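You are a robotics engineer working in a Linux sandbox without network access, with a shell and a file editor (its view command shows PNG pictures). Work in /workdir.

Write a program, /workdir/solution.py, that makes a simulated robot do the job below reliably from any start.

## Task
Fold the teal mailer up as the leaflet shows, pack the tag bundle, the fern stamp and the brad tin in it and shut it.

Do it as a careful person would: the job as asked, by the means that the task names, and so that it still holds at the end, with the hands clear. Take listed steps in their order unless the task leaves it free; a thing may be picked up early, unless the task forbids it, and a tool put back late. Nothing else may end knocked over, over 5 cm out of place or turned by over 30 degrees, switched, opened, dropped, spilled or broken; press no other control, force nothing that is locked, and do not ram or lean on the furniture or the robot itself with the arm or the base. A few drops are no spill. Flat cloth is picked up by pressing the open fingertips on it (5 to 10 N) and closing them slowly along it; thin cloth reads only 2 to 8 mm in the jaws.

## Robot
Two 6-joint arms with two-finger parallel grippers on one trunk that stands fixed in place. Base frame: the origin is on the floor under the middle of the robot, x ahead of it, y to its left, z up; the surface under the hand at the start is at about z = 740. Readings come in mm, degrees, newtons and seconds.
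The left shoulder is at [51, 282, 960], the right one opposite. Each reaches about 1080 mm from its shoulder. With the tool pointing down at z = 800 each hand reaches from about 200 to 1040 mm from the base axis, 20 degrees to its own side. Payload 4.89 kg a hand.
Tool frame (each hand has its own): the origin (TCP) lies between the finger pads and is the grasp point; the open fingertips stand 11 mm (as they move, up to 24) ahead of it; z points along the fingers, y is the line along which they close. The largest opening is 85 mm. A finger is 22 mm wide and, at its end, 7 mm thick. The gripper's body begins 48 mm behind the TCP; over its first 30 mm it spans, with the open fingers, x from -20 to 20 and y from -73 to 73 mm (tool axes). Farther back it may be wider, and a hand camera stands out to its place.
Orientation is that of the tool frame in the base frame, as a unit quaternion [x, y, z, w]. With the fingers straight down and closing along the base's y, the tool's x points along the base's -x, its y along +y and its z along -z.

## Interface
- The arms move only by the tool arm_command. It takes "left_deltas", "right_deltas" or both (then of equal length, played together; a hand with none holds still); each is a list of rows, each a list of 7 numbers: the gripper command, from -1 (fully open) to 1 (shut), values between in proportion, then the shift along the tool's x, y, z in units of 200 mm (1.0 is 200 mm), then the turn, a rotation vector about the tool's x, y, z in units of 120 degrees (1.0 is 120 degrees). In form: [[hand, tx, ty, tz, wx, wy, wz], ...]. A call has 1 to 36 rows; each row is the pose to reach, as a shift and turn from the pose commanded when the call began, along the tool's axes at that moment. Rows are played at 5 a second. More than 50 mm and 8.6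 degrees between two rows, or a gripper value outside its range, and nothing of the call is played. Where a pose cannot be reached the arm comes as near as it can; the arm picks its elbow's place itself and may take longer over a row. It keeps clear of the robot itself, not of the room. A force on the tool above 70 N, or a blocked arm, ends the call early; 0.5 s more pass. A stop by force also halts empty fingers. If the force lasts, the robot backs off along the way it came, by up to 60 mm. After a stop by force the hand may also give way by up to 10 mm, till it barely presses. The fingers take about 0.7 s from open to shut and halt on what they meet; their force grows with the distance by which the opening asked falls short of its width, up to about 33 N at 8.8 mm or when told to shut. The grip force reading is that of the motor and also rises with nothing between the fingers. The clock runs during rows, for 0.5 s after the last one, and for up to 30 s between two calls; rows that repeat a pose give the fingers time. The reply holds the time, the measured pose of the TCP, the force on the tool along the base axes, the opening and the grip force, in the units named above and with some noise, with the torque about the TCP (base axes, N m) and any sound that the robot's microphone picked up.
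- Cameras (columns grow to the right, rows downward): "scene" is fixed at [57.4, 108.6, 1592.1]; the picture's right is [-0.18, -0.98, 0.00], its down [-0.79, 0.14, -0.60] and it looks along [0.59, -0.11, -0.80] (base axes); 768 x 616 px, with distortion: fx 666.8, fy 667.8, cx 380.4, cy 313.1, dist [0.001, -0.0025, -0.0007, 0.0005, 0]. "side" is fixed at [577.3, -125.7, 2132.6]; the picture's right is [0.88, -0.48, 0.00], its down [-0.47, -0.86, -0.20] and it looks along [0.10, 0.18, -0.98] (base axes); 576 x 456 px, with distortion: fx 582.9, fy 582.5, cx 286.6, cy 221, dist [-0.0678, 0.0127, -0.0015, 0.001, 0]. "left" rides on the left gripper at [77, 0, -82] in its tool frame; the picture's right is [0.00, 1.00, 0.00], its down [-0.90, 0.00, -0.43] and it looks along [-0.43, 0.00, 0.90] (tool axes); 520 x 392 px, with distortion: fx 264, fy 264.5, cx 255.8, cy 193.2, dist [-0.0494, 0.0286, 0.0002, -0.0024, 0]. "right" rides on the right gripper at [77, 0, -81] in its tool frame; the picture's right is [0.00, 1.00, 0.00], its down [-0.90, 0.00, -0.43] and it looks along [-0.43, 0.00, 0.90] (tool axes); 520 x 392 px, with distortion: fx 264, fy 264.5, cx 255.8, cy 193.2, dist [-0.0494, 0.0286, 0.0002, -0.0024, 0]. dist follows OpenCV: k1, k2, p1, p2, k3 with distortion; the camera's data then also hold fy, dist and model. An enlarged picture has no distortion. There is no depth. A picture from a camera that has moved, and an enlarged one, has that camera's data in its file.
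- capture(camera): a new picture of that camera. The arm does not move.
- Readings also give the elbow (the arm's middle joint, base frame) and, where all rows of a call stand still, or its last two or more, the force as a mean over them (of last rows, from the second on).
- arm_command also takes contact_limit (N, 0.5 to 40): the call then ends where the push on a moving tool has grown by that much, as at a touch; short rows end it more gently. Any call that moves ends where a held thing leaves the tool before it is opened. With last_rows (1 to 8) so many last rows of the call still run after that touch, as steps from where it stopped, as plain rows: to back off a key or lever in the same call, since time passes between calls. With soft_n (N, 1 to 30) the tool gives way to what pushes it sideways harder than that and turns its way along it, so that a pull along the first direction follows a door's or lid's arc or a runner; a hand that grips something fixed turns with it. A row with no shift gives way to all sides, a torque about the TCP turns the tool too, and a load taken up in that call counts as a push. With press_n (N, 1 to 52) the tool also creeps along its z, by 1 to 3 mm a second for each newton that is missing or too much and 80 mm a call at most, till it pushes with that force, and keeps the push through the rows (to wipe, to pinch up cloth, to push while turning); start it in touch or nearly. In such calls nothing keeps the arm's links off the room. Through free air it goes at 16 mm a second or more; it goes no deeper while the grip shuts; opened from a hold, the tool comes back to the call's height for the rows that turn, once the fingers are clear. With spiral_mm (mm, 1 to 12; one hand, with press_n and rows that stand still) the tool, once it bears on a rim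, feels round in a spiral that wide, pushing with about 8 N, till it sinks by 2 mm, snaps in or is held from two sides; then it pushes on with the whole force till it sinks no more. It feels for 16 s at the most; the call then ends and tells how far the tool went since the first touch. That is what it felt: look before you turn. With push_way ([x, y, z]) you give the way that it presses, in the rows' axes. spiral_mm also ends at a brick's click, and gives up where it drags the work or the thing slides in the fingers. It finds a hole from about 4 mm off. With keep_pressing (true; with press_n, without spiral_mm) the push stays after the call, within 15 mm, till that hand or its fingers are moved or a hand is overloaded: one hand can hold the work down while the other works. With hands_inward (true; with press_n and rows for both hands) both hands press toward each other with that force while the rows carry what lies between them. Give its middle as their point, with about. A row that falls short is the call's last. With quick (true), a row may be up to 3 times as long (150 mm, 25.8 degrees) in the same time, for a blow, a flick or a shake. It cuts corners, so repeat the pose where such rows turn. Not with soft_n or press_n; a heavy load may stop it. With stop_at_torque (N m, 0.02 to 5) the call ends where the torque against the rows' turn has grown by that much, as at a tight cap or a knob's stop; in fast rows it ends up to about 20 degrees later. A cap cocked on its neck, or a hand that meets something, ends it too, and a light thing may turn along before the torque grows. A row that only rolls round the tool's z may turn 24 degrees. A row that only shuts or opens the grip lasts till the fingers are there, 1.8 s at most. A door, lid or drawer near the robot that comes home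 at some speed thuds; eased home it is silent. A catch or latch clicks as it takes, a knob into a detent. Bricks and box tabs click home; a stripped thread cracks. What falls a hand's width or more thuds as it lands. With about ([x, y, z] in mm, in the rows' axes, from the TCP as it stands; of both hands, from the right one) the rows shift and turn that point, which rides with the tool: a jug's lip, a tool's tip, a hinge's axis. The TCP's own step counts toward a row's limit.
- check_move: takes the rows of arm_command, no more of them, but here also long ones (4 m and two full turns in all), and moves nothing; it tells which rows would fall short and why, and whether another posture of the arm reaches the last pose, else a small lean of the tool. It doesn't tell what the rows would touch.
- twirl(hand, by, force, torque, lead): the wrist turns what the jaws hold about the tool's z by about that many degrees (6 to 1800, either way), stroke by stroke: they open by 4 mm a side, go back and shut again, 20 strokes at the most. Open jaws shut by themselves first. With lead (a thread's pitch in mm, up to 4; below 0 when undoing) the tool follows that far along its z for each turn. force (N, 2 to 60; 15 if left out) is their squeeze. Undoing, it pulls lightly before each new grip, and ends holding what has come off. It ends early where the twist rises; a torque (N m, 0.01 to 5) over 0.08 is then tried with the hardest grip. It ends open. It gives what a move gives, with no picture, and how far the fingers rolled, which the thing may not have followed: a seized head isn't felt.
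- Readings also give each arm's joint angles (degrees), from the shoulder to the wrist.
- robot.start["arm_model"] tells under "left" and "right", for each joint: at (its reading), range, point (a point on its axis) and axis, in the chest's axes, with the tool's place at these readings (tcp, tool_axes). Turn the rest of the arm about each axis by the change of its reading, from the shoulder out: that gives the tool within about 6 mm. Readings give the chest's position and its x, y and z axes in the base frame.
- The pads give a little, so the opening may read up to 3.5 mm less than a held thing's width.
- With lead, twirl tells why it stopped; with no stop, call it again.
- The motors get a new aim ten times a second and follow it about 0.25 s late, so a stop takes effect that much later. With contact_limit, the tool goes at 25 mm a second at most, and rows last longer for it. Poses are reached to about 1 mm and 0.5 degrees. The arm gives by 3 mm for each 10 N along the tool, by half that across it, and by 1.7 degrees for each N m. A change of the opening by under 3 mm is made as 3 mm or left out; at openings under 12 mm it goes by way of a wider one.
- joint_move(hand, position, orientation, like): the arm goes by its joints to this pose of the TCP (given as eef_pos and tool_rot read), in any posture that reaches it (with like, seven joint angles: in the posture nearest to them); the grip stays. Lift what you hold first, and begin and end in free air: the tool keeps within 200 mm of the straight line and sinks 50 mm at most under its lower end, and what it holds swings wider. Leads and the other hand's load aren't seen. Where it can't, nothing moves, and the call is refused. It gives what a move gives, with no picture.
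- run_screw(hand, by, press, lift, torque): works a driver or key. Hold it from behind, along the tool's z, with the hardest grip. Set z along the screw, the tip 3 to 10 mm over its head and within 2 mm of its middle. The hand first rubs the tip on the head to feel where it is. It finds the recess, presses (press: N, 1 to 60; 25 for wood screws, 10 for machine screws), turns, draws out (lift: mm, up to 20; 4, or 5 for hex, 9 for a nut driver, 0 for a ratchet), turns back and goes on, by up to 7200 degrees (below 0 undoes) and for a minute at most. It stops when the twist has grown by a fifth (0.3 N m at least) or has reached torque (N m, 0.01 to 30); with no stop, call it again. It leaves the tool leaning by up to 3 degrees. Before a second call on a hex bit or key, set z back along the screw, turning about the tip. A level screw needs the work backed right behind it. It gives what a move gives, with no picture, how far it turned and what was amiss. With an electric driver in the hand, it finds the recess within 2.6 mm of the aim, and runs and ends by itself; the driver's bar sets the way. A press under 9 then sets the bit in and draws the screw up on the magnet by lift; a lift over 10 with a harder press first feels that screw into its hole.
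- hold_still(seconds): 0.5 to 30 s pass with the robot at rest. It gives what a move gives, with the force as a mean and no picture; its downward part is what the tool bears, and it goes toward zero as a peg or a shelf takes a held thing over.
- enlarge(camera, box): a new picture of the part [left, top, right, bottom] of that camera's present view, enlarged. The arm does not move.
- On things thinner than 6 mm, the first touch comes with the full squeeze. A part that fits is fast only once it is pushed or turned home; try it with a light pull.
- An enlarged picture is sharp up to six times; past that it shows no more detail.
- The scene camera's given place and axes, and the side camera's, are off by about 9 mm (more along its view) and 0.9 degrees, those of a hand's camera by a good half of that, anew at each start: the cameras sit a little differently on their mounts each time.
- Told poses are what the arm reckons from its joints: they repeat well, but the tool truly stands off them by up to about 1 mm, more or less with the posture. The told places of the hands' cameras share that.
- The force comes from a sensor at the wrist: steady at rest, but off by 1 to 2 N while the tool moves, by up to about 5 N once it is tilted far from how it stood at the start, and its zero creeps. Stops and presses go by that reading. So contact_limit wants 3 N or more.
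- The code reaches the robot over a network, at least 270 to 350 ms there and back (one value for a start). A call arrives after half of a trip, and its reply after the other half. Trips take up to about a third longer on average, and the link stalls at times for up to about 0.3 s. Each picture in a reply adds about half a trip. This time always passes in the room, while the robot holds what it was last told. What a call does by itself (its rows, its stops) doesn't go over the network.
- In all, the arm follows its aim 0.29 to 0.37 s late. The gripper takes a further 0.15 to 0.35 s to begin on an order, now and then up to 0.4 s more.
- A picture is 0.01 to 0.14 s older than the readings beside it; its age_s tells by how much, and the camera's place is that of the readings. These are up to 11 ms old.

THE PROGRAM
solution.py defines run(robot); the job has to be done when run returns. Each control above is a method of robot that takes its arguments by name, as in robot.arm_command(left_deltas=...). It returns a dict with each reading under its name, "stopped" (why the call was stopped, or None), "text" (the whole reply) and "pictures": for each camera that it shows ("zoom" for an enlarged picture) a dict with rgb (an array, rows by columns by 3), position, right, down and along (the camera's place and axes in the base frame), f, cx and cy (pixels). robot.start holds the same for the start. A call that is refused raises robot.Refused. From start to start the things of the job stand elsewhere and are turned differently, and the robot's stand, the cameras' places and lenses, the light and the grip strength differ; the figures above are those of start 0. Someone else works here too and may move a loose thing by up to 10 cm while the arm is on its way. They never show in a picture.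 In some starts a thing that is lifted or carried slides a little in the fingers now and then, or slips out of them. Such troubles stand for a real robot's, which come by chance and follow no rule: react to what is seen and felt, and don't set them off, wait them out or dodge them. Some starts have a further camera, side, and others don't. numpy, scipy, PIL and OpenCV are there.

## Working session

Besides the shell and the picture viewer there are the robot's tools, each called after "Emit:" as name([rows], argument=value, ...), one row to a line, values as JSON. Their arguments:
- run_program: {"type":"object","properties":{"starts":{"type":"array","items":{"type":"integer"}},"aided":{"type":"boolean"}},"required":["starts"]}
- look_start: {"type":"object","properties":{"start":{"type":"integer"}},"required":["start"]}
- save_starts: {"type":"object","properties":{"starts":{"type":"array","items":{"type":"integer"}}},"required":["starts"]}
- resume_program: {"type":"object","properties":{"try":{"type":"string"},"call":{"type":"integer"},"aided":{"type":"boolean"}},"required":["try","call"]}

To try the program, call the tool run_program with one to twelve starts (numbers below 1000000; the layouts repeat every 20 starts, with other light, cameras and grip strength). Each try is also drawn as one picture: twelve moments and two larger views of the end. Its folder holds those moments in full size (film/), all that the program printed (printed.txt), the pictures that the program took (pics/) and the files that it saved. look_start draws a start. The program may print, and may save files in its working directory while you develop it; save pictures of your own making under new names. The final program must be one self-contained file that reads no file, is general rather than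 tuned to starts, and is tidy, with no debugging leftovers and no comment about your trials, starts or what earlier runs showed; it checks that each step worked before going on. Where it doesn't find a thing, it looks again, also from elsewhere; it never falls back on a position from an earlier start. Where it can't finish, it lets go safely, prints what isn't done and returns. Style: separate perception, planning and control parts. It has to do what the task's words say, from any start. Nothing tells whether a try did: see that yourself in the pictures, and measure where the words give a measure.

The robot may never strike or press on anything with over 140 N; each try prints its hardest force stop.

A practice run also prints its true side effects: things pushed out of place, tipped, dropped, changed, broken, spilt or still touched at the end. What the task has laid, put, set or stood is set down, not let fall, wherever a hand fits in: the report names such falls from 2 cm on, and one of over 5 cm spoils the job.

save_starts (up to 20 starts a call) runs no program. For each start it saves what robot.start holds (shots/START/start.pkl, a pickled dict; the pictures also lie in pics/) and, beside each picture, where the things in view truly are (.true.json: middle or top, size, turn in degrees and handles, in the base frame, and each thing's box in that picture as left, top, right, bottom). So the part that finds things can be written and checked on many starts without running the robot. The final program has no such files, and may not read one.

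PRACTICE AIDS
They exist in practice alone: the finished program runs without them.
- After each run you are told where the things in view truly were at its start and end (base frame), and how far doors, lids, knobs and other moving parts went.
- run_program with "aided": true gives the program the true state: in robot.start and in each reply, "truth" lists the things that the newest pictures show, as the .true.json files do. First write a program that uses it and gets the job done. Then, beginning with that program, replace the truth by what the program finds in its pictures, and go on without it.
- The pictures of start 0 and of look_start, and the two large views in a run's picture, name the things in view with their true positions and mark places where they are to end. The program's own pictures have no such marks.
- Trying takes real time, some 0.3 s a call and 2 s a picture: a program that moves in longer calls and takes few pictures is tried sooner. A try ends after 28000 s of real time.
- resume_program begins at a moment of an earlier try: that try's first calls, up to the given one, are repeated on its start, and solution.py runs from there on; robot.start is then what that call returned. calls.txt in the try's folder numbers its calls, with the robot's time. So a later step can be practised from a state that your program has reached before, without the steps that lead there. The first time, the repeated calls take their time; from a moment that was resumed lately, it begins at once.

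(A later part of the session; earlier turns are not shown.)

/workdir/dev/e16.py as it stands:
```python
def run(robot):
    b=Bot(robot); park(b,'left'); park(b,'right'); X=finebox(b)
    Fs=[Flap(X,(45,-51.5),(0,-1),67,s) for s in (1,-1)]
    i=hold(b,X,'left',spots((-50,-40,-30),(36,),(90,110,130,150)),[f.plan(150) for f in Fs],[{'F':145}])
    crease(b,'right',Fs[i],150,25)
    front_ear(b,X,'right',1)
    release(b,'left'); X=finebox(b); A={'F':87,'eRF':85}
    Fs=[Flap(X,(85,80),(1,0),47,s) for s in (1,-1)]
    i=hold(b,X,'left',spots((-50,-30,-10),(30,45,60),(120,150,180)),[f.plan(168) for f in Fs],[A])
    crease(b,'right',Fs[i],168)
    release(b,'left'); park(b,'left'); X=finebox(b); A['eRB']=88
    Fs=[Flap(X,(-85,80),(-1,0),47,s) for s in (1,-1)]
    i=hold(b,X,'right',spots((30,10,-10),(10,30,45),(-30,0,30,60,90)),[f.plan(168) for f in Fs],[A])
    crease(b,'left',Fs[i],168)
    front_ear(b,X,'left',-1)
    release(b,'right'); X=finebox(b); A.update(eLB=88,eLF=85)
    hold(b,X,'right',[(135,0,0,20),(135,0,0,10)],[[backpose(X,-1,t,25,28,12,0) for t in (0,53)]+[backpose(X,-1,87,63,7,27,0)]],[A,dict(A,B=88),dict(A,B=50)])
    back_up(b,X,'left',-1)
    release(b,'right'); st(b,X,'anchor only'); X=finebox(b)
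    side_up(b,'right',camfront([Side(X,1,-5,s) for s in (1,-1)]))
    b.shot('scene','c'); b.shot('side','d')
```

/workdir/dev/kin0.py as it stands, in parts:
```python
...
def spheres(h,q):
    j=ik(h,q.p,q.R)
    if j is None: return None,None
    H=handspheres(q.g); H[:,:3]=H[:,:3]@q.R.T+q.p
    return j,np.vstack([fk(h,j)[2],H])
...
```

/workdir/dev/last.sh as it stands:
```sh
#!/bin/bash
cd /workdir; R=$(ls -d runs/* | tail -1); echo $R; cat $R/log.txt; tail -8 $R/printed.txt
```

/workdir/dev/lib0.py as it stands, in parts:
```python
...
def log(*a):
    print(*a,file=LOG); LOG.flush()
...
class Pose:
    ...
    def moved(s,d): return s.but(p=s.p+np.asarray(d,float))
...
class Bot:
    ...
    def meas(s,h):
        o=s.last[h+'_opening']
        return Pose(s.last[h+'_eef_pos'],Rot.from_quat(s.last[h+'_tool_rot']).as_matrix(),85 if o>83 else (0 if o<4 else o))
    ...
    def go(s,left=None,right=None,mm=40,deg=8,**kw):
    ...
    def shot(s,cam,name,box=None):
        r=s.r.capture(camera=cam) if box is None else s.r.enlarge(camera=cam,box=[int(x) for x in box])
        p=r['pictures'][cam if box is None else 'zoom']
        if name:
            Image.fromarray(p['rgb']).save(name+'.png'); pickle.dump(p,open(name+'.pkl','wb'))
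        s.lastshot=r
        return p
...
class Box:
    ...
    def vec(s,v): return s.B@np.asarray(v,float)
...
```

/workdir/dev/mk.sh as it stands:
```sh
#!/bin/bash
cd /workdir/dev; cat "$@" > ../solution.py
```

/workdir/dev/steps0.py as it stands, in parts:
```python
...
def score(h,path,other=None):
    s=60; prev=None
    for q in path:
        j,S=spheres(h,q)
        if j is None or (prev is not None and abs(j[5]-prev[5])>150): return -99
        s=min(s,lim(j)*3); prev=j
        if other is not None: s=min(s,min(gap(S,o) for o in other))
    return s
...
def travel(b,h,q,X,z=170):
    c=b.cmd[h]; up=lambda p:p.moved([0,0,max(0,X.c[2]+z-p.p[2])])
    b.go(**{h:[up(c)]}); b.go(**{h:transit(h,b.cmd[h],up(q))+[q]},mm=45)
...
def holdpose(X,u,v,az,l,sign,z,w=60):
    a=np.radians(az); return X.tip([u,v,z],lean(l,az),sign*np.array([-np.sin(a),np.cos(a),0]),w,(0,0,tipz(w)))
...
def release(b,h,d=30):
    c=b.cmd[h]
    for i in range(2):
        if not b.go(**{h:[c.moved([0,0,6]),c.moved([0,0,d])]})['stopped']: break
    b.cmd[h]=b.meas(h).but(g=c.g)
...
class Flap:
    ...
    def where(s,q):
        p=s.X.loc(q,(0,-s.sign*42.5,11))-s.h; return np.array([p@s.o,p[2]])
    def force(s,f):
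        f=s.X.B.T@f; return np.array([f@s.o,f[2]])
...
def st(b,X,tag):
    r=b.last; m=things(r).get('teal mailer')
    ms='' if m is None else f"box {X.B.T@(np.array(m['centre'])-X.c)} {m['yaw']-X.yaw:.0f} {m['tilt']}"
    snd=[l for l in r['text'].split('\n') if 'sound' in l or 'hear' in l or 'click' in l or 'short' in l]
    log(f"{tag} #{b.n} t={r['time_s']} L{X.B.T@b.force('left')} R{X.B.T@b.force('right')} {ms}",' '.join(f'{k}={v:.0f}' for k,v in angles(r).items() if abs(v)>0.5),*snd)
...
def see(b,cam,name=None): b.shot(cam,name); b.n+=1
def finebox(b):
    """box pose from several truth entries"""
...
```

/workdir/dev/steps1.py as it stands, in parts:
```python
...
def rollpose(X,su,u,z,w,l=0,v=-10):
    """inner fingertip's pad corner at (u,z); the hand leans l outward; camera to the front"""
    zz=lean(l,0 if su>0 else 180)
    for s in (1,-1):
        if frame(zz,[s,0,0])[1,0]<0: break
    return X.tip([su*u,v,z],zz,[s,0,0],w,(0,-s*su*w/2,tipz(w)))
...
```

Emit:
run_program(starts=[13], aided=true)

```text
start 13: the program ran to its end; ended at 374 s after 138 calls; force stops 0; side effects: swap box left back ear is still touched; picture: runs/027_start13/film.png
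truly, at the start (base frame, mm): teal mailer middle [580.0, 102.0, 741.0], turned -42.0 degrees; tag bundle middle [836.0, -73.0, 748.0], turned -153.0 degrees; teal mailer inside top [583.0, 105.0, 743.0], turned -42.0 degrees; fern stamp middle [654.0, -94.0, 748.0], turned 26.0 degrees; brad tin middle [746.0, -175.0, 748.0], turned 73.0 degrees; teal mailer left outer wall middle [489.0, 183.0, 741.0], turned to -0.0 degrees (shut 90.0, open 0.0); teal mailer left back ear middle [556.0, 236.0, 741.0], turned to 0.0 degrees (shut 90.0, open 0.0); teal mailer left wall top middle [462.0, 208.0, 741.0], turned to -0.0 degrees (shut 90.0, open 0.0); teal mailer back wall middle [637.0, 165.0, 741.0], turned to -0.0 degrees (shut 90.0, open 0.0); teal mailer left front ear middle [444.0, 112.0, 741.0], turned to -0.0 degrees (shut 90.0, open 0.0); teal mailer left inner wall middle [435.0, 232.0, 741.0], turned to -0.0 degrees (shut 90.0, open 0.0); teal mailer right front ear middle [604.0, -32.0, 741.0], turned to -0.0 degrees (shut 90.0, open 0.0); teal mailer front wall middle [524.0, 39.0, 741.0], turned to 0.0 degrees (shut 90.0, open 0.0); teal mailer left lid wing middle [617.0, 295.0, 741.0], turned to 0.0 degrees (shut 90.0, open 0.0); teal mailer right inner wall middle [725.0, -28.0, 741.0], turned to -0.0 degrees (shut 90.0, open 0.0); teal mailer lid middle [693.0, 227.0, 741.0], turned to -0.0 degrees (shut 90.0, open 0.0)
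truly, at the end (base frame, mm): teal mailer middle [582.0, 102.0, 742.0], turned -43.0 degrees; tag bundle middle [836.0, -73.0, 748.0], turned -153.0 degrees; teal mailer inside top [585.0, 105.0, 743.0], turned -43.0 degrees; fern stamp middle [654.0, -94.0, 748.0], turned 26.0 degrees; brad tin middle [746.0, -175.0, 748.0], turned 73.0 degrees; teal mailer left back ear middle [540.0, 181.0, 774.0], turned to 91.0 degrees (shut 90.0, open 0.0); teal mailer right inner wall middle [709.0, -15.0, 806.0], turned to 5.7 degrees (shut 90.0, open 0.0); teal mailer left outer wall middle [493.0, 185.0, 742.0], turned to 0.1 degrees (shut 90.0, open 0.0); teal mailer right wall top middle [690.0, 2.0, 781.0], turned to 6.3 degrees (shut 90.0, open 0.0); teal mailer left wall top middle [466.0, 210.0, 742.0], turned to -0.0 degrees (shut 90.0, open 0.0); teal mailer back wall middle [618.0, 140.0, 775.0], turned to 89.1 degrees (shut 90.0, open 0.0); teal mailer left lid wing middle [544.0, 210.0, 858.0], turned to 0.1 degrees (shut 90.0, open 0.0); teal mailer left front ear middle [447.0, 114.0, 742.0], turned to 0.0 degrees (shut 90.0, open 0.0); teal mailer right outer wall middle [668.0, 23.0, 760.0], turned to 33.3 degrees (shut 90.0, open 0.0); teal mailer left inner wall middle [439.0, 234.0, 742.0], turned to -0.0 degrees (shut 90.0, open 0.0); teal mailer right lid wing middle [694.0, 73.0, 858.0], turned to -1.0 degrees (shut 90.0, open 0.0)
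truly, parts that move: teal mailer left outer wall turns from 90 (shut) to 0 (open) degrees: -0 at the start, -0 to 0.1 on the way, 0.1 at the end; teal mailer left back ear turns from 90 (shut) to 0 (open) degrees: 0 at the start, 0 to 169.8 on the way, 91 at the end; teal mailer left wall top turns from 90 (shut) to 0 (open) degrees: -0 at the start, -0 to -0 on the way, -0 at the end; teal mailer back wall turns from 90 (shut) to 0 (open) degrees: -0 at the start, -0 to 89.1 on the way, 89.1 at the end; teal mailer left front ear turns from 90 (shut) to 0 (open) degrees: -0 at the start, -0 to -0 on the way, 0 at the end; teal mailer left inner wall turns from 90 (shut) to 0 (open) degrees: -0 at the start, -0 to -0 on the way, -0 at the end; teal mailer right front ear turns from 90 (shut) to 0 (open) degrees: -0 at the start, -0 to 0.2 on the way, 0.2 at the end; teal mailer front wall turns from 90 (shut) to 0 (open) degrees: 0 at the start, 0 to 0 on the way, 0 at the end
```

```bash
cd /workdir/dev; ./last.sh | grep -v "^ ear [0-9]\|^ dwelt\|^fork\|^ over\|^STOP\|^box\|^pick\|^zt\|^lifted\|^ rest\|^pinch" | cut -c1-200 | tail -42; tail -1 ../runs/027*/calls.txt | cut -c1-100
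```

```text
runs/027_start13
hold left (np.float64(52.78014773617804), 0, (-50, 36, 110, 35, -1))
 free #19 t=71.4 L[-1.6 -2.4 26.7] R[-0.5 -1.  -0.5] box [0.9 0.9 1. ] 0 0 
 ear free #32 t=112.9 L[-1.2 -2.  26.4] R[-0.7 -0.5 -0.3] box [0.9 0.9 1. ] 0 0 
hold left (np.float64(58.460971698666285), 0, (-50, 60, 180, 35, -1))
 free #53 t=160.8 L[-2.1 -1.5 27.2] R[ 0.  -1.1 -1. ] box [-0.5  0.6  1. ] 0 0 eRB=90
hold right (np.float64(36.4558283265726), 0, (30, 30, 0, 25, -1))
 free #76 t=220.3 L[ 0.5  0.  -0.4] R[-1.7 -5.3 28.7] box [ 1.2 -0.   1. ] 0 0 eLB=90 eRB=90
 ear free #90 t=272.0 L[ 0.2  0.2 -0.1] R[-2.1 -4.7 28.4] box [1.9 0.7 1. ] 0 0 eLB=90 eRB=90
hold right (np.float64(41.95609392187972), 0, (135, 0, 0, 20, 1))
 up #102 t=300.6 L[3.  1.6 0.9] R[-4.7 -4.1 28.5] box [0.6 0.3 2. ] 0 0 B=52 eLB=90 eRB=90 tR=1
 free #104 t=305.3 L[0.2 0.6 0.4] R[-4.  -4.8 28. ] box [-0.2 -0.4  2. ] 0 0 B=20 eLB=90 eRB=90 tR=1
 up #108 t=315.5 L[2.8 0.9 0.6] R[-3.6 -3.3 27.9] box [0.6 0.3 2. ] 0 0 B=74 eLB=90 eRB=90 tR=1
 free #110 t=320.5 L[-0.3  0.3 -0.6] R[-2.9 -4.1 27.3] box [0.6 0.3 2. ] 0 0 B=31 eLB=90 eRB=90 tR=1
 up #114 t=329.1 L[2.2 0.9 2.4] R[-2.8 -3.3 27.9] box [0.6 0.3 1. ] 0 0 B=86 eLB=90 eRB=90 tR=1
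 pressed #115 t=331.3 L[-0.3 -1.3 20.4] R[-2.2 -3.5 26.9] box [0.6 0.3 1. ] 0 0 B=87 eLB=90 eRB=90 tR=1
anchor only #117 t=334.1 L[ 1.3 -0.2 18.2] R[ 0.4 -1.2 -0.5] box [0.6 0.3 2. ] 0 0 B=88 eLB=90 eRB=90 tR=1 wR=-1
 raise 20 #132 t=362.4 L[-2.2  0.7 18.7] R[ 2.4 -1.3 -0.8] box [-1.   0.5  2. ] 0 0 B=89 eLB=91 oR=9 tR=16 iR=14 wR=-1
 raise 40 #133 t=365.5 L[-1.8  0.5 19.2] R[ 2.  -1.4 -0.9] box [-1.  -0.9  2. ] -1 0 B=89 eLB=91 oR=32 tR=18 iR=16 wR=-1
 raise 60 #134 t=367.7 L[-1.7  0.4 18.7] R[ 1.6 -1.5 -0.3] box [-1.  -0.9  2. ] -1 0 B=89 eLB=91 oR=59 tR=16 iR=14 wR=-1
 raise 80 #135 t=369.8 L[-1.5  0.8 18.8] R[ 1.8 -1.8  0. ] box [-1.  -0.9  2. ] -1 0 B=89 eLB=91 tR=14 iR=12 wR=-1
 free #136 t=372.6 L[-2.1  0.5 19.3] R[ 0.2 -1.  -0.2] box [-1.  -0.9  2. ] -1 0 B=89 eLB=91 oR=33 tR=6 iR=6 wR=-1
138 373.7 s capture
```

```bash
cd /workdir/dev; ./last.sh | cut -c1-200 | head -7; grep -c . ../runs/027*/calls.txt; sed -n 1,20p ../runs/027*/calls.txt | tr '\n' ';'
```

```text
runs/027_start13
box [579.7 101.9] -42.08 2
hold left (np.float64(52.78014773617804), 0, (-50, 36, 110, 35, -1))
zt=-0.3 in65.0[24.2  2.9] 4:65.0[22.8 -5.4] 9:66.0[ 0.1 -1.2]
lifted #15 t=33.0 L[-1.4 -3.4 29.3] R[-0.4 -0.5 -0.6] box [0.9 0.9 1. ] 0 0 
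 rest #16 t=35.4 L[-1.5 -3.  27.2] R[-0.5 -1.1 -0.6] box [0.9 0.9 1. ] 0 0 
 over #17 t=41.9 L[-1.8 -2.9 27.7] R[-1.  -1.9 -0.2] box [0.9 0.9 1. ] 0 0 
138
1 1.0 s arm_command;2 3.6 s arm_command;3 4.8 s arm_command;4 7.1 s arm_command;5 7.5 s capture;6 9.3 s arm_command;7 15.2 s arm_command;8 17.4 s arm_command;9 18.6 s arm_command;10 24.1 s arm_command;11 25.7 s arm_command;12 27.3 s arm_command;13 29.8 s arm_command;14 31.4 s arm_command;15 33.0 s arm_command;16 35.4 s arm_command;17 41.9 s arm_command;18 67.8 s hold_still;19 71.4 s arm_command;20 73.6 s arm_command;
```

View /workdir/runs/027_start13/film/01_24s.png

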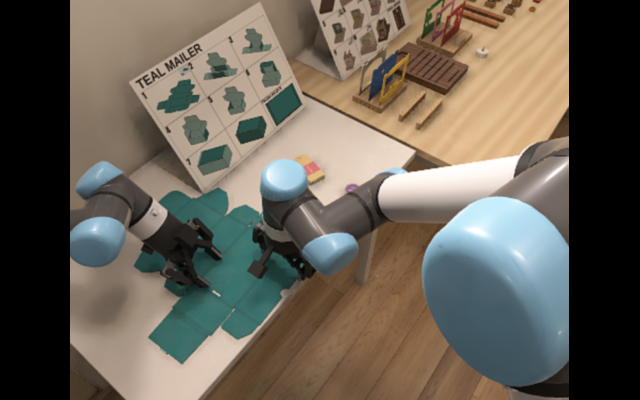

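```bash
cd /workdir/dev; cat > e17.py <<'EOF'
from_ortho=None
def proj(p,X):
    d=X-np.array(p['position']); z=d@p['along']; return np.array([p['f']*(d@p['right'])/z+p['cx'],p['f']*(d@p['down'])/z+p['cy']])
def run(robot):
    b=Bot(robot); X=Box((579.7,101.9),-42.08); F=Flap(X,(45,-51.5),(0,-1),67,1)
    log(F.where(b.meas('right')),F.force(b.force('right')))
    p=b.shot('right','a'); c=proj(p,X.c+X.vec([45,-118,0])); log(c)
    b.shot('right','b',[c[0]-50,c[1]-38,c[0]+50,c[1]+38])
    p=b.shot('scene','c'); c=proj(p,X.c+X.vec([45,-118,0])); b.shot('scene','d',[c[0]-64,c[1]-51,c[0]+64,c[1]+51])
EOF
./mk.sh lib0.py kin0.py model0.py steps0.py steps1.py e17.py
```

```text
(no output)
```

Emit:
resume_program(try="027_start13", call=12)

```text
start 13: the program ran to its end; ended at 30 s after 4 calls; force stops 0; side effects: swap box is still touched; swap box back is still touched; picture: runs/028_start13/film.png
truly, at the start (base frame, mm): teal mailer middle [580.0, 102.0, 741.0], turned -42.0 degrees; tag bundle middle [836.0, -73.0, 748.0], turned -153.0 degrees; teal mailer inside top [583.0, 105.0, 743.0], turned -42.0 degrees; fern stamp middle [654.0, -94.0, 748.0], turned 26.0 degrees; brad tin middle [746.0, -175.0, 748.0], turned 73.0 degrees; teal mailer left outer wall middle [489.0, 183.0, 741.0], turned to -0.0 degrees (shut 90.0, open 0.0); teal mailer left back ear middle [556.0, 236.0, 741.0], turned to 0.0 degrees (shut 90.0, open 0.0); teal mailer left wall top middle [462.0, 208.0, 741.0], turned to -0.0 degrees (shut 90.0, open 0.0); teal mailer back wall middle [637.0, 165.0, 741.0], turned to -0.0 degrees (shut 90.0, open 0.0); teal mailer left front ear middle [444.0, 112.0, 741.0], turned to -0.0 degrees (shut 90.0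, open 0.0); teal mailer left inner wall middle [435.0, 232.0, 741.0], turned to -0.0 degrees (shut 90.0, open 0.0); teal mailer right front ear middle [604.0, -32.0, 741.0], turned to -0.0 degrees (shut 90.0, open 0.0); teal mailer front wall middle [524.0, 39.0, 741.0], turned to 0.0 degrees (shut 90.0, open 0.0); teal mailer left lid wing middle [617.0, 295.0, 741.0], turned to 0.0 degrees (shut 90.0, open 0.0); teal mailer right inner wall middle [725.0, -28.0, 741.0], turned to -0.0 degrees (shut 90.0, open 0.0); teal mailer lid middle [693.0, 227.0, 741.0], turned to -0.0 degrees (shut 90.0, open 0.0)
truly, at the end (base frame, mm): teal mailer middle [580.0, 102.0, 741.0], turned -42.0 degrees; tag bundle middle [836.0, -73.0, 748.0], turned -153.0 degrees; teal mailer inside top [583.0, 105.0, 743.0], turned -42.0 degrees; fern stamp middle [654.0, -94.0, 748.0], turned 26.0 degrees; brad tin middle [746.0, -175.0, 748.0], turned 73.0 degrees; teal mailer front wall middle [524.0, 39.0, 742.0], turned to -0.0 degrees (shut 90.0, open 0.0); teal mailer right front ear middle [605.0, -32.0, 742.0], turned to -0.0 degrees (shut 90.0, open 0.0); teal mailer back wall middle [637.0, 166.0, 741.0], turned to 0.0 degrees (shut 90.0, open 0.0); teal mailer left back ear middle [556.0, 236.0, 741.0], turned to 0.1 degrees (shut 90.0, open 0.0); teal mailer left outer wall middle [490.0, 183.0, 742.0], turned to 0.1 degrees (shut 90.0, open 0.0); teal mailer right outer wall middle [671.0, 21.0, 742.0], turned to -0.0 degrees (shut 90.0, open 0.0); teal mailer left wall top middle [462.0, 208.0, 742.0], turned to -0.0 degrees (shut 90.0, open 0.0); teal mailer left lid wing middle [617.0, 295.0, 742.0], turned to 0.0 degrees (shut 90.0, open 0.0); teal mailer lid middle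 [693.0, 228.0, 742.0], turned to -0.0 degrees (shut 90.0, open 0.0); teal mailer left front ear middle [445.0, 112.0, 742.0], turned to 0.0 degrees (shut 90.0, open 0.0); teal mailer right wall top middle [699.0, -4.0, 742.0], turned to -0.0 degrees (shut 90.0, open 0.0)
truly, parts that move: teal mailer left outer wall turns from 90 (shut) to 0 (open) degrees: -0 at the start, -0 to 0.1 on the way, 0.1 at the end; teal mailer left back ear turns from 90 (shut) to 0 (open) degrees: 0 at the start, 0 to 0.1 on the way, 0.1 at the end; teal mailer left wall top turns from 90 (shut) to 0 (open) degrees: -0 at the start, -0 to -0 on the way, -0 at the end; teal mailer back wall turns from 90 (shut) to 0 (open) degrees: -0 at the start, -0 to -0 on the way, 0 at the end; teal mailer left front ear turns from 90 (shut) to 0 (open) degrees: -0 at the start, -0 to -0 on the way, 0 at the end; teal mailer left inner wall turns from 90 (shut) to 0 (open) degrees: -0 at the start, -0 to -0 on the way, -0 at the end; teal mailer right front ear turns from 90 (shut) to 0 (open) degrees: -0 at the start, -0 to -0 on the way, -0 at the end; teal mailer front wall turns from 90 (shut) to 0 (open) degrees: 0 at the start, 0 to 0 on the way, -0 at the end
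```

```bash
cd /workdir/dev; ./last.sh; R=$(ls -d ../runs/* | tail -1); python3 -c "
from PIL import Image
import numpy as np
a=[Image.open('$R/%s.png'%n).resize((600,460)) for n in 'bd']
Image.fromarray(np.hstack(a)).save('/workdir/tmp/o.png')"
```

```text
runs/028_start13
[73.7 -0.4] [2.4 6.5]
[176.  260.9]
```

View /workdir/tmp/o.png

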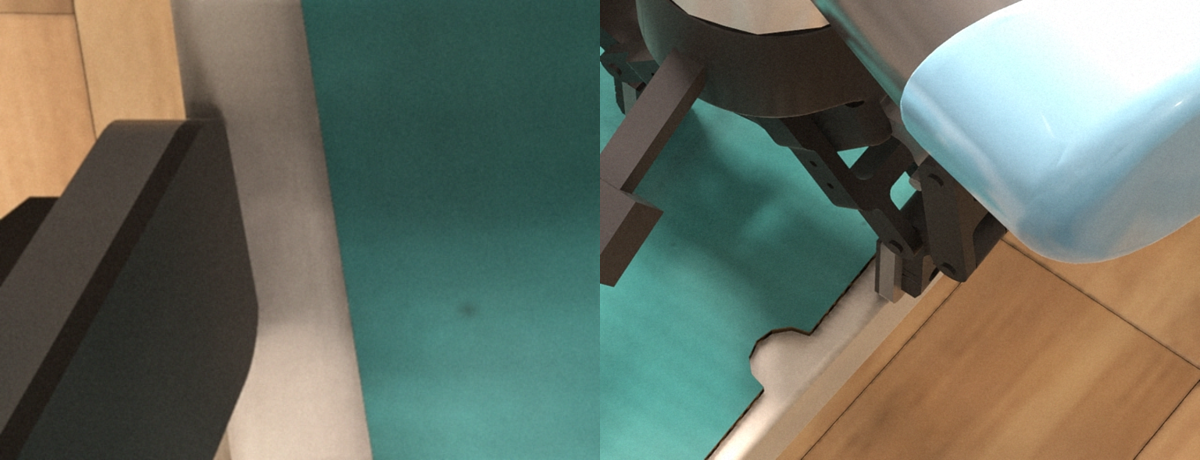

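```bash
cd /workdir/dev; cat >> steps1.py <<'EOF'
def drag(b,h,X,Y,u=0,v=60,n=12):
    P=lambda B,z:holdpose(B,u,v,90,0,sg,z,80)
    sg=1; s1=score(h,[P(X,3),P(Y,3)]); sg=-1; s2=score(h,[P(X,3),P(Y,3)]); sg=1 if s1>s2 else -1
    travel(b,h,P(X,7),X); b.go(**{h:[P(X,1.5)]*3}); st(b,X,'touch')
    b.go(**{h:[P(X,-1)]*3}); st(b,X,'touch')
    b.go(**{h:[P(Y,-1)]*2},mm=6,deg=2); st(b,Y,'dragged'); release(b,h)
EOF
python3 - <<'EOF'
s=open('e16.py').read()
s=s.replace("X=finebox(b)\n    Fs=[Flap(X,(45","X=finebox(b)\n    drag(b,'left',X,Box(X.c+X.vec([-40,35,0]),X.yaw-8)); X=finebox(b)\n    Fs=[Flap(X,(45",1)
open('e16.py','w').write(s)
EOF
./mk.sh lib0.py kin0.py model0.py steps0.py steps1.py e16.py
```

```text
(no output)
```

Emit:
run_program(starts=[13], aided=true)

```text
start 13: the program ran to its end; ended at 395 s after 150 calls; force stops 0; side effects: swap box left back ear is still touched; swap box left front ear is still touched; picture: runs/029_start13/film.png
truly, at the start (base frame, mm): teal mailer middle [580.0, 102.0, 741.0], turned -42.0 degrees; tag bundle middle [836.0, -73.0, 748.0], turned -153.0 degrees; teal mailer inside top [583.0, 105.0, 743.0], turned -42.0 degrees; fern stamp middle [654.0, -94.0, 748.0], turned 26.0 degrees; brad tin middle [746.0, -175.0, 748.0], turned 73.0 degrees; teal mailer left outer wall middle [489.0, 183.0, 741.0], turned to -0.0 degrees (shut 90.0, open 0.0); teal mailer left back ear middle [556.0, 236.0, 741.0], turned to 0.0 degrees (shut 90.0, open 0.0); teal mailer left wall top middle [462.0, 208.0, 741.0], turned to -0.0 degrees (shut 90.0, open 0.0); teal mailer back wall middle [637.0, 165.0, 741.0], turned to -0.0 degrees (shut 90.0, open 0.0); teal mailer left front ear middle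 [444.0, 112.0, 741.0], turned to -0.0 degrees (shut 90.0, open 0.0); teal mailer left inner wall middle [435.0, 232.0, 741.0], turned to -0.0 degrees (shut 90.0, open 0.0); teal mailer right front ear middle [604.0, -32.0, 741.0], turned to -0.0 degrees (shut 90.0, open 0.0); teal mailer front wall middle [524.0, 39.0, 741.0], turned to 0.0 degrees (shut 90.0, open 0.0); teal mailer left lid wing middle [617.0, 295.0, 741.0], turned to 0.0 degrees (shut 90.0, open 0.0); teal mailer right inner wall middle [725.0, -28.0, 741.0], turned to -0.0 degrees (shut 90.0, open 0.0); teal mailer lid middle [693.0, 227.0, 741.0], turned to -0.0 degrees (shut 90.0, open 0.0)
truly, at the end (base frame, mm): teal mailer middle [581.0, 136.0, 742.0], turned -47.0 degrees; tag bundle middle [836.0, -73.0, 748.0], turned -153.0 degrees; teal mailer inside top [584.0, 139.0, 743.0], turned -47.0 degrees; fern stamp middle [654.0, -94.0, 748.0], turned 26.0 degrees; brad tin middle [746.0, -175.0, 748.0], turned 73.0 degrees; teal mailer left back ear middle [545.0, 218.0, 775.0], turned to 90.5 degrees (shut 90.0, open 0.0); teal mailer right inner wall middle [699.0, 11.0, 807.0], turned to 5.4 degrees (shut 90.0, open 0.0); teal mailer left front ear middle [500.0, 176.0, 776.0], turned to 88.5 degrees (shut 90.0, open 0.0); teal mailer left outer wall middle [498.0, 224.0, 742.0], turned to 0.4 degrees (shut 90.0, open 0.0); teal mailer right wall top middle [682.0, 29.0, 781.0], turned to 6.9 degrees (shut 90.0, open 0.0); teal mailer left wall top middle [472.0, 251.0, 742.0], turned to -0.1 degrees (shut 90.0, open 0.0); teal mailer back wall middle [620.0, 172.0, 775.0], turned to 87.3 degrees (shut 90.0, open 0.0); teal mailer left lid wing middle [553.0, 249.0, 858.0], turned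 to 0.2 degrees (shut 90.0, open 0.0); teal mailer right outer wall middle [661.0, 51.0, 761.0], turned to 33.9 degrees (shut 90.0, open 0.0); teal mailer front wall middle [542.0, 98.0, 775.0], turned to 84.7 degrees (shut 90.0, open 0.0); teal mailer left inner wall middle [448.0, 277.0, 742.0], turned to -0.0 degrees (shut 90.0, open 0.0)
truly, parts that move: teal mailer left outer wall turns from 90 (shut) to 0 (open) degrees: -0 at the start, -0 to 0.4 on the way, 0.4 at the end; teal mailer left back ear turns from 90 (shut) to 0 (open) degrees: 0 at the start, 0 to 169 on the way, 90.5 at the end; teal mailer left wall top turns from 90 (shut) to 0 (open) degrees: -0 at the start, -0.1 to -0 on the way, -0.1 at the end; teal mailer back wall turns from 90 (shut) to 0 (open) degrees: -0 at the start, -0 to 87.3 on the way, 87.3 at the end; teal mailer left front ear turns from 90 (shut) to 0 (open) degrees: -0 at the start, -18 to 145.4 on the way, 88.5 at the end; teal mailer left inner wall turns from 90 (shut) to 0 (open) degrees: -0 at the start, -0 to -0 on the way, -0 at the end; teal mailer right front ear turns from 90 (shut) to 0 (open) degrees: -0 at the start, -18 to 147.7 on the way, 88 at the end; teal mailer front wall turns from 90 (shut) to 0 (open) degrees: 0 at the start, 0 to 142.9 on the way, 84.7 at the end
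```

```bash
cd /workdir/dev; ./last.sh | grep -v "^ ear [0-9]\|^ dwelt\|^fork\|^ over\|^STOP\|^pick\|^zt\|^lifted\|^ rest\|^pinch" | cut -c1-200 | tail -42; tail -1 ../runs/029*/calls.txt | cut -c1-100
```

```text
runs/029_start13
box [579.7 101.9] -42.08 2
touch #8 t=16.3 L[0.4 0.1 3. ] R[-0.2  0.2 -0.4] box [0.2 0.2 1. ] 0 0 
touch #9 t=17.9 L[-0.2 -0.8  9.2] R[-0.3  0.4 -0.2] box [0.2 0.2 1. ] 0 0 
dragged #10 t=20.7 L[ 0.9 -1.9  6.8] R[-0.4  0.1 -0.2] box [ 19.6 -10.5   2. ] 3 0 
box [577.6 132.8] -47.02 5
hold left (np.float64(52.780147736178066), 0, (-50, 36, 110, 35, -1))
 free #31 t=91.8 L[-1.3  0.5 27.7] R[-0.6 -0.8 -0.5] box [0.7 4.  1. ] 1 0 F=85 eLF=-7 eRF=-7
 ear free #44 t=134.4 L[-1.5  0.3 28.1] R[-0.6 -0.5 -0.1] box [0.  3.3 1. ] 1 0 F=80 eLF=-7 eRF=88
box [580. 135.] -46.18 5
hold left (np.float64(58.46097169866623), 0, (-50, 60, 180, 35, -1))
 free #65 t=182.4 L[-0.2 -1.2 28.7] R[ 0.1 -1.6 -1.5] box [0. 0. 1.] 0 0 eLF=-7 eRB=89
box [580.  135.4] -46.16 4
hold right (np.float64(36.4558283265727), 0, (30, 30, 0, 25, -1))
 free #88 t=242.9 L[ 1.1 -0.   0.6] R[-1.5 -4.7 27.2] box [1.  0.5 1. ] 0 0 F=80 eRF=88 eLB=89 eRB=89
 ear free #102 t=294.7 L[ 0.2  0.6 -0.4] R[-1.  -3.5 27.7] box [1.7 1.2 1. ] 0 0 F=85 eLF=86 eRF=88 eLB=89 eRB=89
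box [581.2 135. ] -46.18 5
hold right (np.float64(41.95609392187991), 0, (135, 0, 0, 20, 1))
 up #114 t=323.3 L[4.8 0.7 1. ] R[-3.2 -3.2 28. ] box [-0.1 -0.1  2. ] 0 0 B=52 eLF=86 eRF=88 eLB=90 eRB=89 tR=1
 free #116 t=328.2 L[-0.1  0.2 -0.5] R[-1.8 -3.1 27.6] box [-0.1 -0.1  1. ] 0 0 B=20 eLF=86 eRF=88 eLB=89 eRB=89 tR=1
 up #120 t=338.6 L[ 5.1  1.9 -1. ] R[-2.6 -2.4 27.9] box [0.6 0.6 2. ] 0 0 B=74 eLF=86 eRF=88 eLB=90 eRB=89 tR=1
 free #122 t=343.6 L[-0.4  0.3 -0.5] R[-1.6 -3.1 27.6] box [-0.1 -0.1  1. ] 0 0 B=31 eLF=86 eRF=88 eLB=89 eRB=89 tR=1
 up #126 t=352.1 L[2.9 1.9 5.8] R[-1.6 -2.6 27.7] box [-0.1 -0.1  2. ] 0 0 B=83 eLF=86 eRF=88 eLB=89 eRB=89 tR=2
 pressed #127 t=354.2 L[-0.6  3.  18.9] R[-1.5 -2.6 27.1] box [-0.1 -0.1  1. ] 0 0 B=84 eLF=86 eRF=88 eLB=89 eRB=89 tR=2
anchor only #129 t=357.0 L[-1.   1.7 19.8] R[ 0.3 -1.1 -0.9] box [ 0.6 -0.8  2. ] 0 0 B=84 eLF=86 eRF=88 eLB=90 eRB=89 tR=1
box [581.  134.3] -45.86 4
 raise 20 #144 t=384.5 L[-0.8 -0.5 18.7] R[ 2.6 -1.4 -0.3] box [-0.5  1.9  2. ] -0 0 F=85 B=87 eLF=88 eLB=90 oR=10 tR=16 iR=13
 raise 40 #145 t=386.6 L[-1.1 -0.7 19.1] R[ 1.9 -1.5 -1.3] box [-0.5  1.9  2. ] -0 0 F=85 B=87 eLF=88 eLB=90 oR=32 tR=19 iR=15 wR=-1
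 raise 60 #146 t=388.8 L[ 0.1 -0.3 18.6] R[ 1.8 -1.3  0.2] box [-0.5  1.9  2. ] -0 0 F=85 B=87 eLF=88 eLB=90 tR=18 iR=14 wR=-1
 raise 80 #147 t=391.0 L[-0.3 -0.  18.4] R[ 1.5 -1.   0.5] box [-1.2  1.2  2. ] -1 0 F=85 B=87 eLF=88 eLB=90 tR=16 iR=12 wR=-1
 free #148 t=393.8 L[-0.9  0.1 18.8] R[-0.1 -1.3 -0.4] box [-1.2  1.2  2. ] -1 0 F=85 B=87 eLF=88 eLB=90 oR=34 tR=7 iR=5
150 394.8 s capture
```

```bash
cd /workdir/dev; cat > e18.py <<'EOF'
def run(robot):
    b=Bot(robot,{'right':30,'left':0}); X=Box((581,136),-46.6); h='right'; su=1
    c=b.cmd[h]; b.go(right=[c.moved(X.vec([25,0,0])),c.moved(X.vec([25,0,60]))])
    P=lambda u,z,w=85:rollpose(X,su,u,z,w)
    log(score(h,[P(215,72),P(45,60),P(80,35,10)],[spheres('left',b.cmd['left'])[1]]))
    b.go(right=[P(225,110),P(215,72)]); see(b,'right','a'); st(b,X,'start')
    for u,z,w in ((167,92,85),(132,108,85),(92,108,85),(69,100,85),(57,85,85),(49,72,85),(45,58,85),(45,56,65),(45,54,50),(47,44,46),(55,36,37),(66,34,25),(74,34,17),(80,34,0)):
        b.go(right=[P(u,z,w)]*2,mm=8)
        if z in(108,72,54) : see(b,'right',f'r{u}')
        st(b,X,f'{u},{z},{w} o={b.last["right_opening"]}')
    b.shot('right','c'); b.shot('scene','d')
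EOF
./mk.sh lib0.py kin0.py model0.py steps0.py steps1.py e18.py
```

```text
(no output)
```

Emit:
resume_program(try="029_start13", call=148, aided=true)

```text
start 13: the program ran to its end; ended at 428 s after 23 calls; force stops 0; side effects: swap box left back ear is still touched; swap box right side is still touched; swap box right inner is still touched; swap box left front ear is still touched; picture: runs/030_start13/film.png
truly, at the start (base frame, mm): teal mailer middle [580.0, 102.0, 741.0], turned -42.0 degrees; tag bundle middle [836.0, -73.0, 748.0], turned -153.0 degrees; teal mailer inside top [583.0, 105.0, 743.0], turned -42.0 degrees; fern stamp middle [654.0, -94.0, 748.0], turned 26.0 degrees; brad tin middle [746.0, -175.0, 748.0], turned 73.0 degrees; teal mailer left outer wall middle [489.0, 183.0, 741.0], turned to -0.0 degrees (shut 90.0, open 0.0); teal mailer left back ear middle [556.0, 236.0, 741.0], turned to 0.0 degrees (shut 90.0, open 0.0); teal mailer left wall top middle [462.0, 208.0, 741.0], turned to -0.0 degrees (shut 90.0, open 0.0); teal mailer back wall middle [637.0, 165.0, 741.0], turned to -0.0 degrees (shut 90.0, open 0.0); teal mailer left front ear middle [444.0, 112.0, 741.0], turned to -0.0 degrees (shut 90.0, open 0.0); teal mailer left inner wall middle [435.0, 232.0, 741.0], turned to -0.0 degrees (shut 90.0, open 0.0); teal mailer right front ear middle [604.0, -32.0, 741.0], turned to -0.0 degrees (shut 90.0, open 0.0); teal mailer front wall middle [524.0, 39.0, 741.0], turned to 0.0 degrees (shut 90.0, open 0.0); teal mailer left lid wing middle [617.0, 295.0, 741.0], turned to 0.0 degrees (shut 90.0, open 0.0); teal mailer right inner wall middle [725.0, -28.0, 741.0], turned to -0.0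 degrees (shut 90.0, open 0.0); teal mailer lid middle [693.0, 227.0, 741.0], turned to -0.0 degrees (shut 90.0, open 0.0)
truly, at the end (base frame, mm): teal mailer middle [582.0, 136.0, 742.0], turned -46.0 degrees; tag bundle middle [836.0, -73.0, 748.0], turned -153.0 degrees; teal mailer inside top [585.0, 139.0, 743.0], turned -46.0 degrees; fern stamp middle [654.0, -94.0, 748.0], turned 26.0 degrees; brad tin middle [746.0, -175.0, 748.0], turned 73.0 degrees; teal mailer right wall top middle [641.0, 74.0, 810.0], turned to 88.6 degrees (shut 90.0, open 0.0); teal mailer left back ear middle [545.0, 218.0, 774.0], turned to 90.2 degrees (shut 90.0, open 0.0); teal mailer right inner wall middle [633.0, 83.0, 778.0], turned to 76.4 degrees (shut 90.0, open 0.0); teal mailer right outer wall middle [643.0, 72.0, 776.0], turned to 89.3 degrees (shut 90.0, open 0.0); teal mailer right front ear middle [618.0, 53.0, 776.0], turned to 89.4 degrees (shut 90.0, open 0.0); teal mailer left front ear middle [500.0, 176.0, 775.0], turned to 88.3 degrees (shut 90.0, open 0.0); teal mailer right back ear middle [662.0, 95.0, 775.0], turned to 89.4 degrees (shut 90.0, open 0.0); teal mailer left outer wall middle [498.0, 224.0, 742.0], turned to 0.4 degrees (shut 90.0, open 0.0); teal mailer left wall top middle [473.0, 251.0, 742.0], turned to -0.1 degrees (shut 90.0, open 0.0); teal mailer right lid wing middle [692.0, 101.0, 859.0], turned to -0.6 degrees (shut 90.0, open 0.0); teal mailer back wall middle [620.0, 172.0, 776.0], turned to 88.7 degrees (shut 90.0, open 0.0)
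truly, parts that move: teal mailer left outer wall turns from 90 (shut) to 0 (open) degrees: -0 at the start, -0 to 0.4 on the way, 0.4 at the end; teal mailer left back ear turns from 90 (shut) to 0 (open) degrees: 0 at the start, 0 to 169 on the way, 90.2 at the end; teal mailer left wall top turns from 90 (shut) to 0 (open) degrees: -0 at the start, -0.1 to -0 on the way, -0.1 at the end; teal mailer back wall turns from 90 (shut) to 0 (open) degrees: -0 at the start, -0 to 88.7 on the way, 88.7 at the end; teal mailer left front ear turns from 90 (shut) to 0 (open) degrees: -0 at the start, -18 to 145.4 on the way, 88.3 at the end; teal mailer left inner wall turns from 90 (shut) to 0 (open) degrees: -0 at the start, -0 to -0 on the way, -0 at the end; teal mailer right front ear turns from 90 (shut) to 0 (open) degrees: -0 at the start, -18 to 147.7 on the way, 89.4 at the end; teal mailer front wall turns from 90 (shut) to 0 (open) degrees: 0 at the start, 0 to 142.9 on the way, 85.2 at the end
```

```bash
cd /workdir/dev; ./last.sh | cut -c1-250
```

```text
runs/030_start13
24.655198631842808
start #3 t=398.2 L[ 0.1 -0.1 19.7] R[ 1.9 -0.5  2.5] box [0. 0. 2.] -0 0 F=85 B=88 eLF=88 eLB=90 tR=9 iR=7
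167,92,85 o=86.1 #4 t=401.4 L[ 0.1  0.6 19.5] R[ 1.9 -0.8  3.2] box [0.7 0.7 1. ] -0 0 F=85 B=88 eLF=88 eLB=90 oR=23 tR=30 iR=28
132,108,85 o=86.1 #6 t=403.5 L[ 0.3  0.4 19.7] R[ 1.2 -1.   2.8] box [0.7 0.7 2. ] -0 0 F=85 B=88 eLF=88 eLB=90 oR=38 tR=34 iR=30 wR=-1
92,108,85 o=85.3 #8 t=406.3 L[ 0.6  0.7 19.1] R[0.6 0.  1.8] box [0.7 0.7 1. ] -0 0 B=88 eLF=88 eRF=88 eLB=90 oR=55 tR=45 iR=32 wR=-1
69,100,85 o=85.3 #9 t=408.9 L[ 0.3  0.9 19.4] R[ 0.1 -0.4  1.8] box [0.7 0.7 2. ] -0 0 B=88 eLF=88 eRF=88 eLB=90 eRB=89 oR=74 tR=44 iR=29 wR=-1
57,85,85 o=85.3 #10 t=410.7 L[ 0.1  0.4 19.1] R[0.  0.8 2.9] box [0.7 0.7 1. ] -0 0 B=88 eLF=88 eRF=88 eLB=90 eRB=89 oR=78 tR=56 iR=32 wR=-1
49,72,85 o=85.3 #12 t=412.2 L[ 0.3  0.8 18.9] R[-0.1  0.4  2.3] box [0.7 0.7 2. ] -0 0 B=88 eLF=88 eRF=88 eLB=90 eRB=89 oR=82 tR=68 iR=32 wR=-1
45,58,85 o=85.3 #13 t=414.5 L[ 1.   1.4 17.7] R[-0.2  0.9  2.7] box [0.7 0.7 1. ] -0 0 B=88 eLF=88 eRF=89 eLB=90 eRB=89 oR=86 tR=80 iR=32 wR=-1
45,56,65 o=65.6 #14 t=416.0 L[ 0.5  0.7 18.6] R[ 0.  -0.6  1.5] box [0.7 0.7 2. ] -0 0 B=88 eLF=88 eRF=89 eLB=90 eRB=89 oR=87 tR=83 iR=30 wR=-1
45,54,50 o=50.5 #16 t=418.0 L[ 0.   0.8 18.7] R[ 0.5 -0.1  2.2] box [0.7 0.7 2. ] -0 0 F=85 eLF=88 eRF=89 eLB=90 eRB=89 oR=87 tR=87 iR=28 wR=-1
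47,44,46 o=46.4 #17 t=420.2 L[ 0.5  0.9 18.6] R[-0.4  0.6  2.8] box [0.7 0.7 1. ] -0 0 F=85 eLF=88 eRF=89 eLB=90 eRB=89 oR=89 tR=95 iR=31 wR=-1
55,36,37 o=38.1 #18 t=422.2 L[ 0.3  0.4 20.3] R[-2.5  0.3  1.6] box [0.7 0.7 2. ] 1 0 F=85 B=88 eLF=88 eRF=89 eLB=90 eRB=89 oR=88 tR=95 iR=44
66,34,25 o=25.7 #19 t=423.6 L[ 0.2  0.4 19.8] R[-0.3 -0.5  3.4] box [0.7 0.7 1. ] 1 0 F=85 eLF=88 eRF=90 eLB=90 eRB=89 oR=89 tR=96 iR=59 wR=-1
74,34,17 o=20.0 #20 t=425.7 L[ 0.6  0.8 19.5] R[-3.7  0.6  3.2] box [0.7 0.7 1. ] 1 0 B=89 eLF=88 eRF=89 eLB=90 eRB=89 oR=89 tR=95 iR=68 wR=-1
80,34,0 o=18.9 #21 t=427.1 L[-0.   0.7 19.3] R[ 3.5 -0.   4.2] box [0.7 0.7 2. ] 1 0 B=89 eLF=88 eRF=89 eLB=90 eRB=89 oR=89 tR=90 iR=75 wR=-1
```

```bash
cd /workdir/dev; cat > e19.py <<'EOF'
def run(robot):
    b=Bot(robot,{'right':0,'left':0}); X=Box((582,136),-46.2); h='right'; su=1
    P=lambda u,z,w=85:rollpose(X,su,u,z,w)
    b.cmd[h]=P(80,34,0)
    b.go(right=[P(80,37,0)]*3); st(b,X,f'lift o={b.last["right_opening"]}')
    for u,z,w in ((58,34,36),(56,16,38),(66,16,26),(80,16,0),(83,16,0),(83,19,0),(83,22,0)):
        b.go(right=[P(u,z,w)]*3,mm=8)
        st(b,X,f'{u},{z},{w} o={b.last["right_opening"]}')
    b.shot('right','c')
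    b.go(right=[P(65,22,40)]*3+[P(65,100,40)]); st(b,X,'free'); b.shot('right','d')
EOF
./mk.sh lib0.py kin0.py model0.py steps0.py steps1.py e19.py; tail -3 ../runs/030*/calls.txt
```

```text
169 427.1 s arm_command
170 427.5 s capture
171 428.1 s capture
```

Emit:
resume_program(try="030_start13", call=169, aided=true)

```text
start 13: the program ran to its end; ended at 443 s after 11 calls; force stops 0; side effects: swap box left back ear is still touched; swap box left front ear is still touched; picture: runs/031_start13/film.png
truly, at the start (base frame, mm): teal mailer middle [580.0, 102.0, 741.0], turned -42.0 degrees; tag bundle middle [836.0, -73.0, 748.0], turned -153.0 degrees; teal mailer inside top [583.0, 105.0, 743.0], turned -42.0 degrees; fern stamp middle [654.0, -94.0, 748.0], turned 26.0 degrees; brad tin middle [746.0, -175.0, 748.0], turned 73.0 degrees; teal mailer left outer wall middle [489.0, 183.0, 741.0], turned to -0.0 degrees (shut 90.0, open 0.0); teal mailer left back ear middle [556.0, 236.0, 741.0], turned to 0.0 degrees (shut 90.0, open 0.0); teal mailer left wall top middle [462.0, 208.0, 741.0], turned to -0.0 degrees (shut 90.0, open 0.0); teal mailer back wall middle [637.0, 165.0, 741.0], turned to -0.0 degrees (shut 90.0, open 0.0); teal mailer left front ear middle [444.0, 112.0, 741.0], turned to -0.0 degrees (shut 90.0, open 0.0); teal mailer left inner wall middle [435.0, 232.0, 741.0], turned to -0.0 degrees (shut 90.0, open 0.0); teal mailer right front ear middle [604.0, -32.0, 741.0], turned to -0.0 degrees (shut 90.0, open 0.0); teal mailer front wall middle [524.0, 39.0, 741.0], turned to 0.0 degrees (shut 90.0, open 0.0); teal mailer left lid wing middle [617.0, 295.0, 741.0], turned to 0.0 degrees (shut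 90.0, open 0.0); teal mailer right inner wall middle [725.0, -28.0, 741.0], turned to -0.0 degrees (shut 90.0, open 0.0); teal mailer lid middle [693.0, 227.0, 741.0], turned to -0.0 degrees (shut 90.0, open 0.0)
truly, at the end (base frame, mm): teal mailer middle [582.0, 137.0, 742.0], turned -47.0 degrees; tag bundle middle [836.0, -73.0, 748.0], turned -153.0 degrees; teal mailer inside top [584.0, 140.0, 743.0], turned -47.0 degrees; fern stamp middle [654.0, -94.0, 748.0], turned 26.0 degrees; brad tin middle [746.0, -175.0, 748.0], turned 73.0 degrees; teal mailer left back ear middle [545.0, 218.0, 774.0], turned to 91.0 degrees (shut 90.0, open 0.0); teal mailer left front ear middle [500.0, 177.0, 775.0], turned to 89.1 degrees (shut 90.0, open 0.0); teal mailer left outer wall middle [498.0, 226.0, 742.0], turned to 1.0 degrees (shut 90.0, open 0.0); teal mailer right wall top middle [640.0, 75.0, 810.0], turned to 69.5 degrees (shut 90.0, open 0.0); teal mailer right lid wing middle [690.0, 99.0, 858.0], turned to -0.6 degrees (shut 90.0, open 0.0); teal mailer left wall top middle [473.0, 253.0, 743.0], turned to -0.1 degrees (shut 90.0, open 0.0); teal mailer right inner wall middle [637.0, 78.0, 778.0], turned to 109.4 degrees (shut 90.0, open 0.0); teal mailer right outer wall middle [642.0, 73.0, 775.0], turned to 89.9 degrees (shut 90.0, open 0.0); teal mailer right front ear middle [617.0, 53.0, 775.0], turned to 89.5 degrees (shut 90.0, open 0.0); teal mailer back wall middle [619.0, 172.0, 775.0], turned to 89.8 degrees (shut 90.0, open 0.0); teal mailer left lid wing middle [550.0, 247.0, 858.0], turned to 0.2 degrees (shut 90.0, open 0.0)
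truly, parts that move: teal mailer left outer wall turns from 90 (shut) to 0 (open) degrees: -0 at the start, -0 to 1.4 on the way, 1 at the end; teal mailer left back ear turns from 90 (shut) to 0 (open) degrees: 0 at the start, 0 to 91.2 on the way, 91 at the end; teal mailer left wall top turns from 90 (shut) to 0 (open) degrees: -0 at the start, -0.1 to -0 on the way, -0.1 at the end; teal mailer back wall turns from 90 (shut) to 0 (open) degrees: -0 at the start, -0 to 89.8 on the way, 89.8 at the end; teal mailer left front ear turns from 90 (shut) to 0 (open) degrees: -0 at the start, -0 to 89.7 on the way, 89.1 at the end; teal mailer left inner wall turns from 90 (shut) to 0 (open) degrees: -0 at the start, -0 to -0 on the way, -0 at the end; teal mailer right front ear turns from 90 (shut) to 0 (open) degrees: -0 at the start, -0 to 90.5 on the way, 89.5 at the end; teal mailer front wall turns from 90 (shut) to 0 (open) degrees: 0 at the start, 0 to 85.3 on the way, 85.3 at the end
```

```bash
cd /workdir/dev; ./last.sh | cut -c1-250
```

```text
runs/031_start13
lift o=18.4 #1 t=428.7 L[-1.   0.4 19.1] R[3.5 0.  1.3] box [0. 0. 3.] 0 1 B=89 eLF=89 eRF=89 eLB=90 eRB=89 oL=1 oR=89 tR=87 iR=78 wR=-1
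58,34,36 o=35.9 #2 t=430.3 L[ 0.6  0.4 19. ] R[-0.4 -0.   1.5] box [0. 0. 2.] 0 0 F=85 B=89 eLF=88 eRF=89 eLB=90 eRB=89 oL=1 oR=88 tR=83 iR=63
56,16,38 o=39.2 #3 t=432.2 L[-0.   0.4 19. ] R[-0.6  0.6  1.5] box [0. 0. 2.] 0 0 F=85 B=89 eLF=88 eRF=89 eLB=90 eRB=89 oL=1 oR=89 tR=88 iR=66
66,16,26 o=26.5 #4 t=433.8 L[-0.   0.6 19.2] R[-1.8  0.2  0.4] box [0. 0. 2.] 0 0 F=85 B=89 eLF=88 eRF=89 eLB=90 eRB=89 oL=1 oR=89 tR=89 iR=75
80,16,0 o=9.2 #5 t=435.4 L[-3.4  1.7 18.4] R[ 7.5 -2.2  3. ] box [-1.4 -0.   2. ] -1 0 F=85 B=89 eLF=89 eRF=90 eLB=91 eRB=90 oL=1 oR=90 tR=69 iR=111
83,16,0 o=9.2 #6 t=436.9 L[-4.5  0.1 20.4] R[ 1.9 -1.2  2.3] box [-1.4 -0.   2. ] -1 0 F=85 B=89 eLF=89 eRF=90 eLB=91 eRB=90 oL=1 oR=90 tR=70 iR=111
83,19,0 o=9.2 #7 t=438.5 L[-5.2  0.5 20.5] R[ 3.3 -0.8 -0.8] box [-1.4 -0.   2. ] -1 0 F=85 B=89 eLF=90 eRF=90 eLB=91 eRB=90 oL=1 oR=90 tR=69 iR=111
83,22,0 o=9.2 #8 t=440.1 L[-5.8  1.  20.7] R[ 2.  -0.9 -3.1] box [-1.4 -0.   3. ] -1 1 F=85 B=90 eLF=90 eRF=90 eLB=91 eRB=90 oL=1 oR=90 tR=69 iR=111
free #9 t=442.7 L[-2.9  1.4 19.8] R[-0.2  0.4  0.2] box [-0.7  0.7  2. ] -1 0 B=90 eLF=89 eRF=90 eLB=91 eRB=90 oL=1 oR=90 tR=70 iR=109 wR=-1
```

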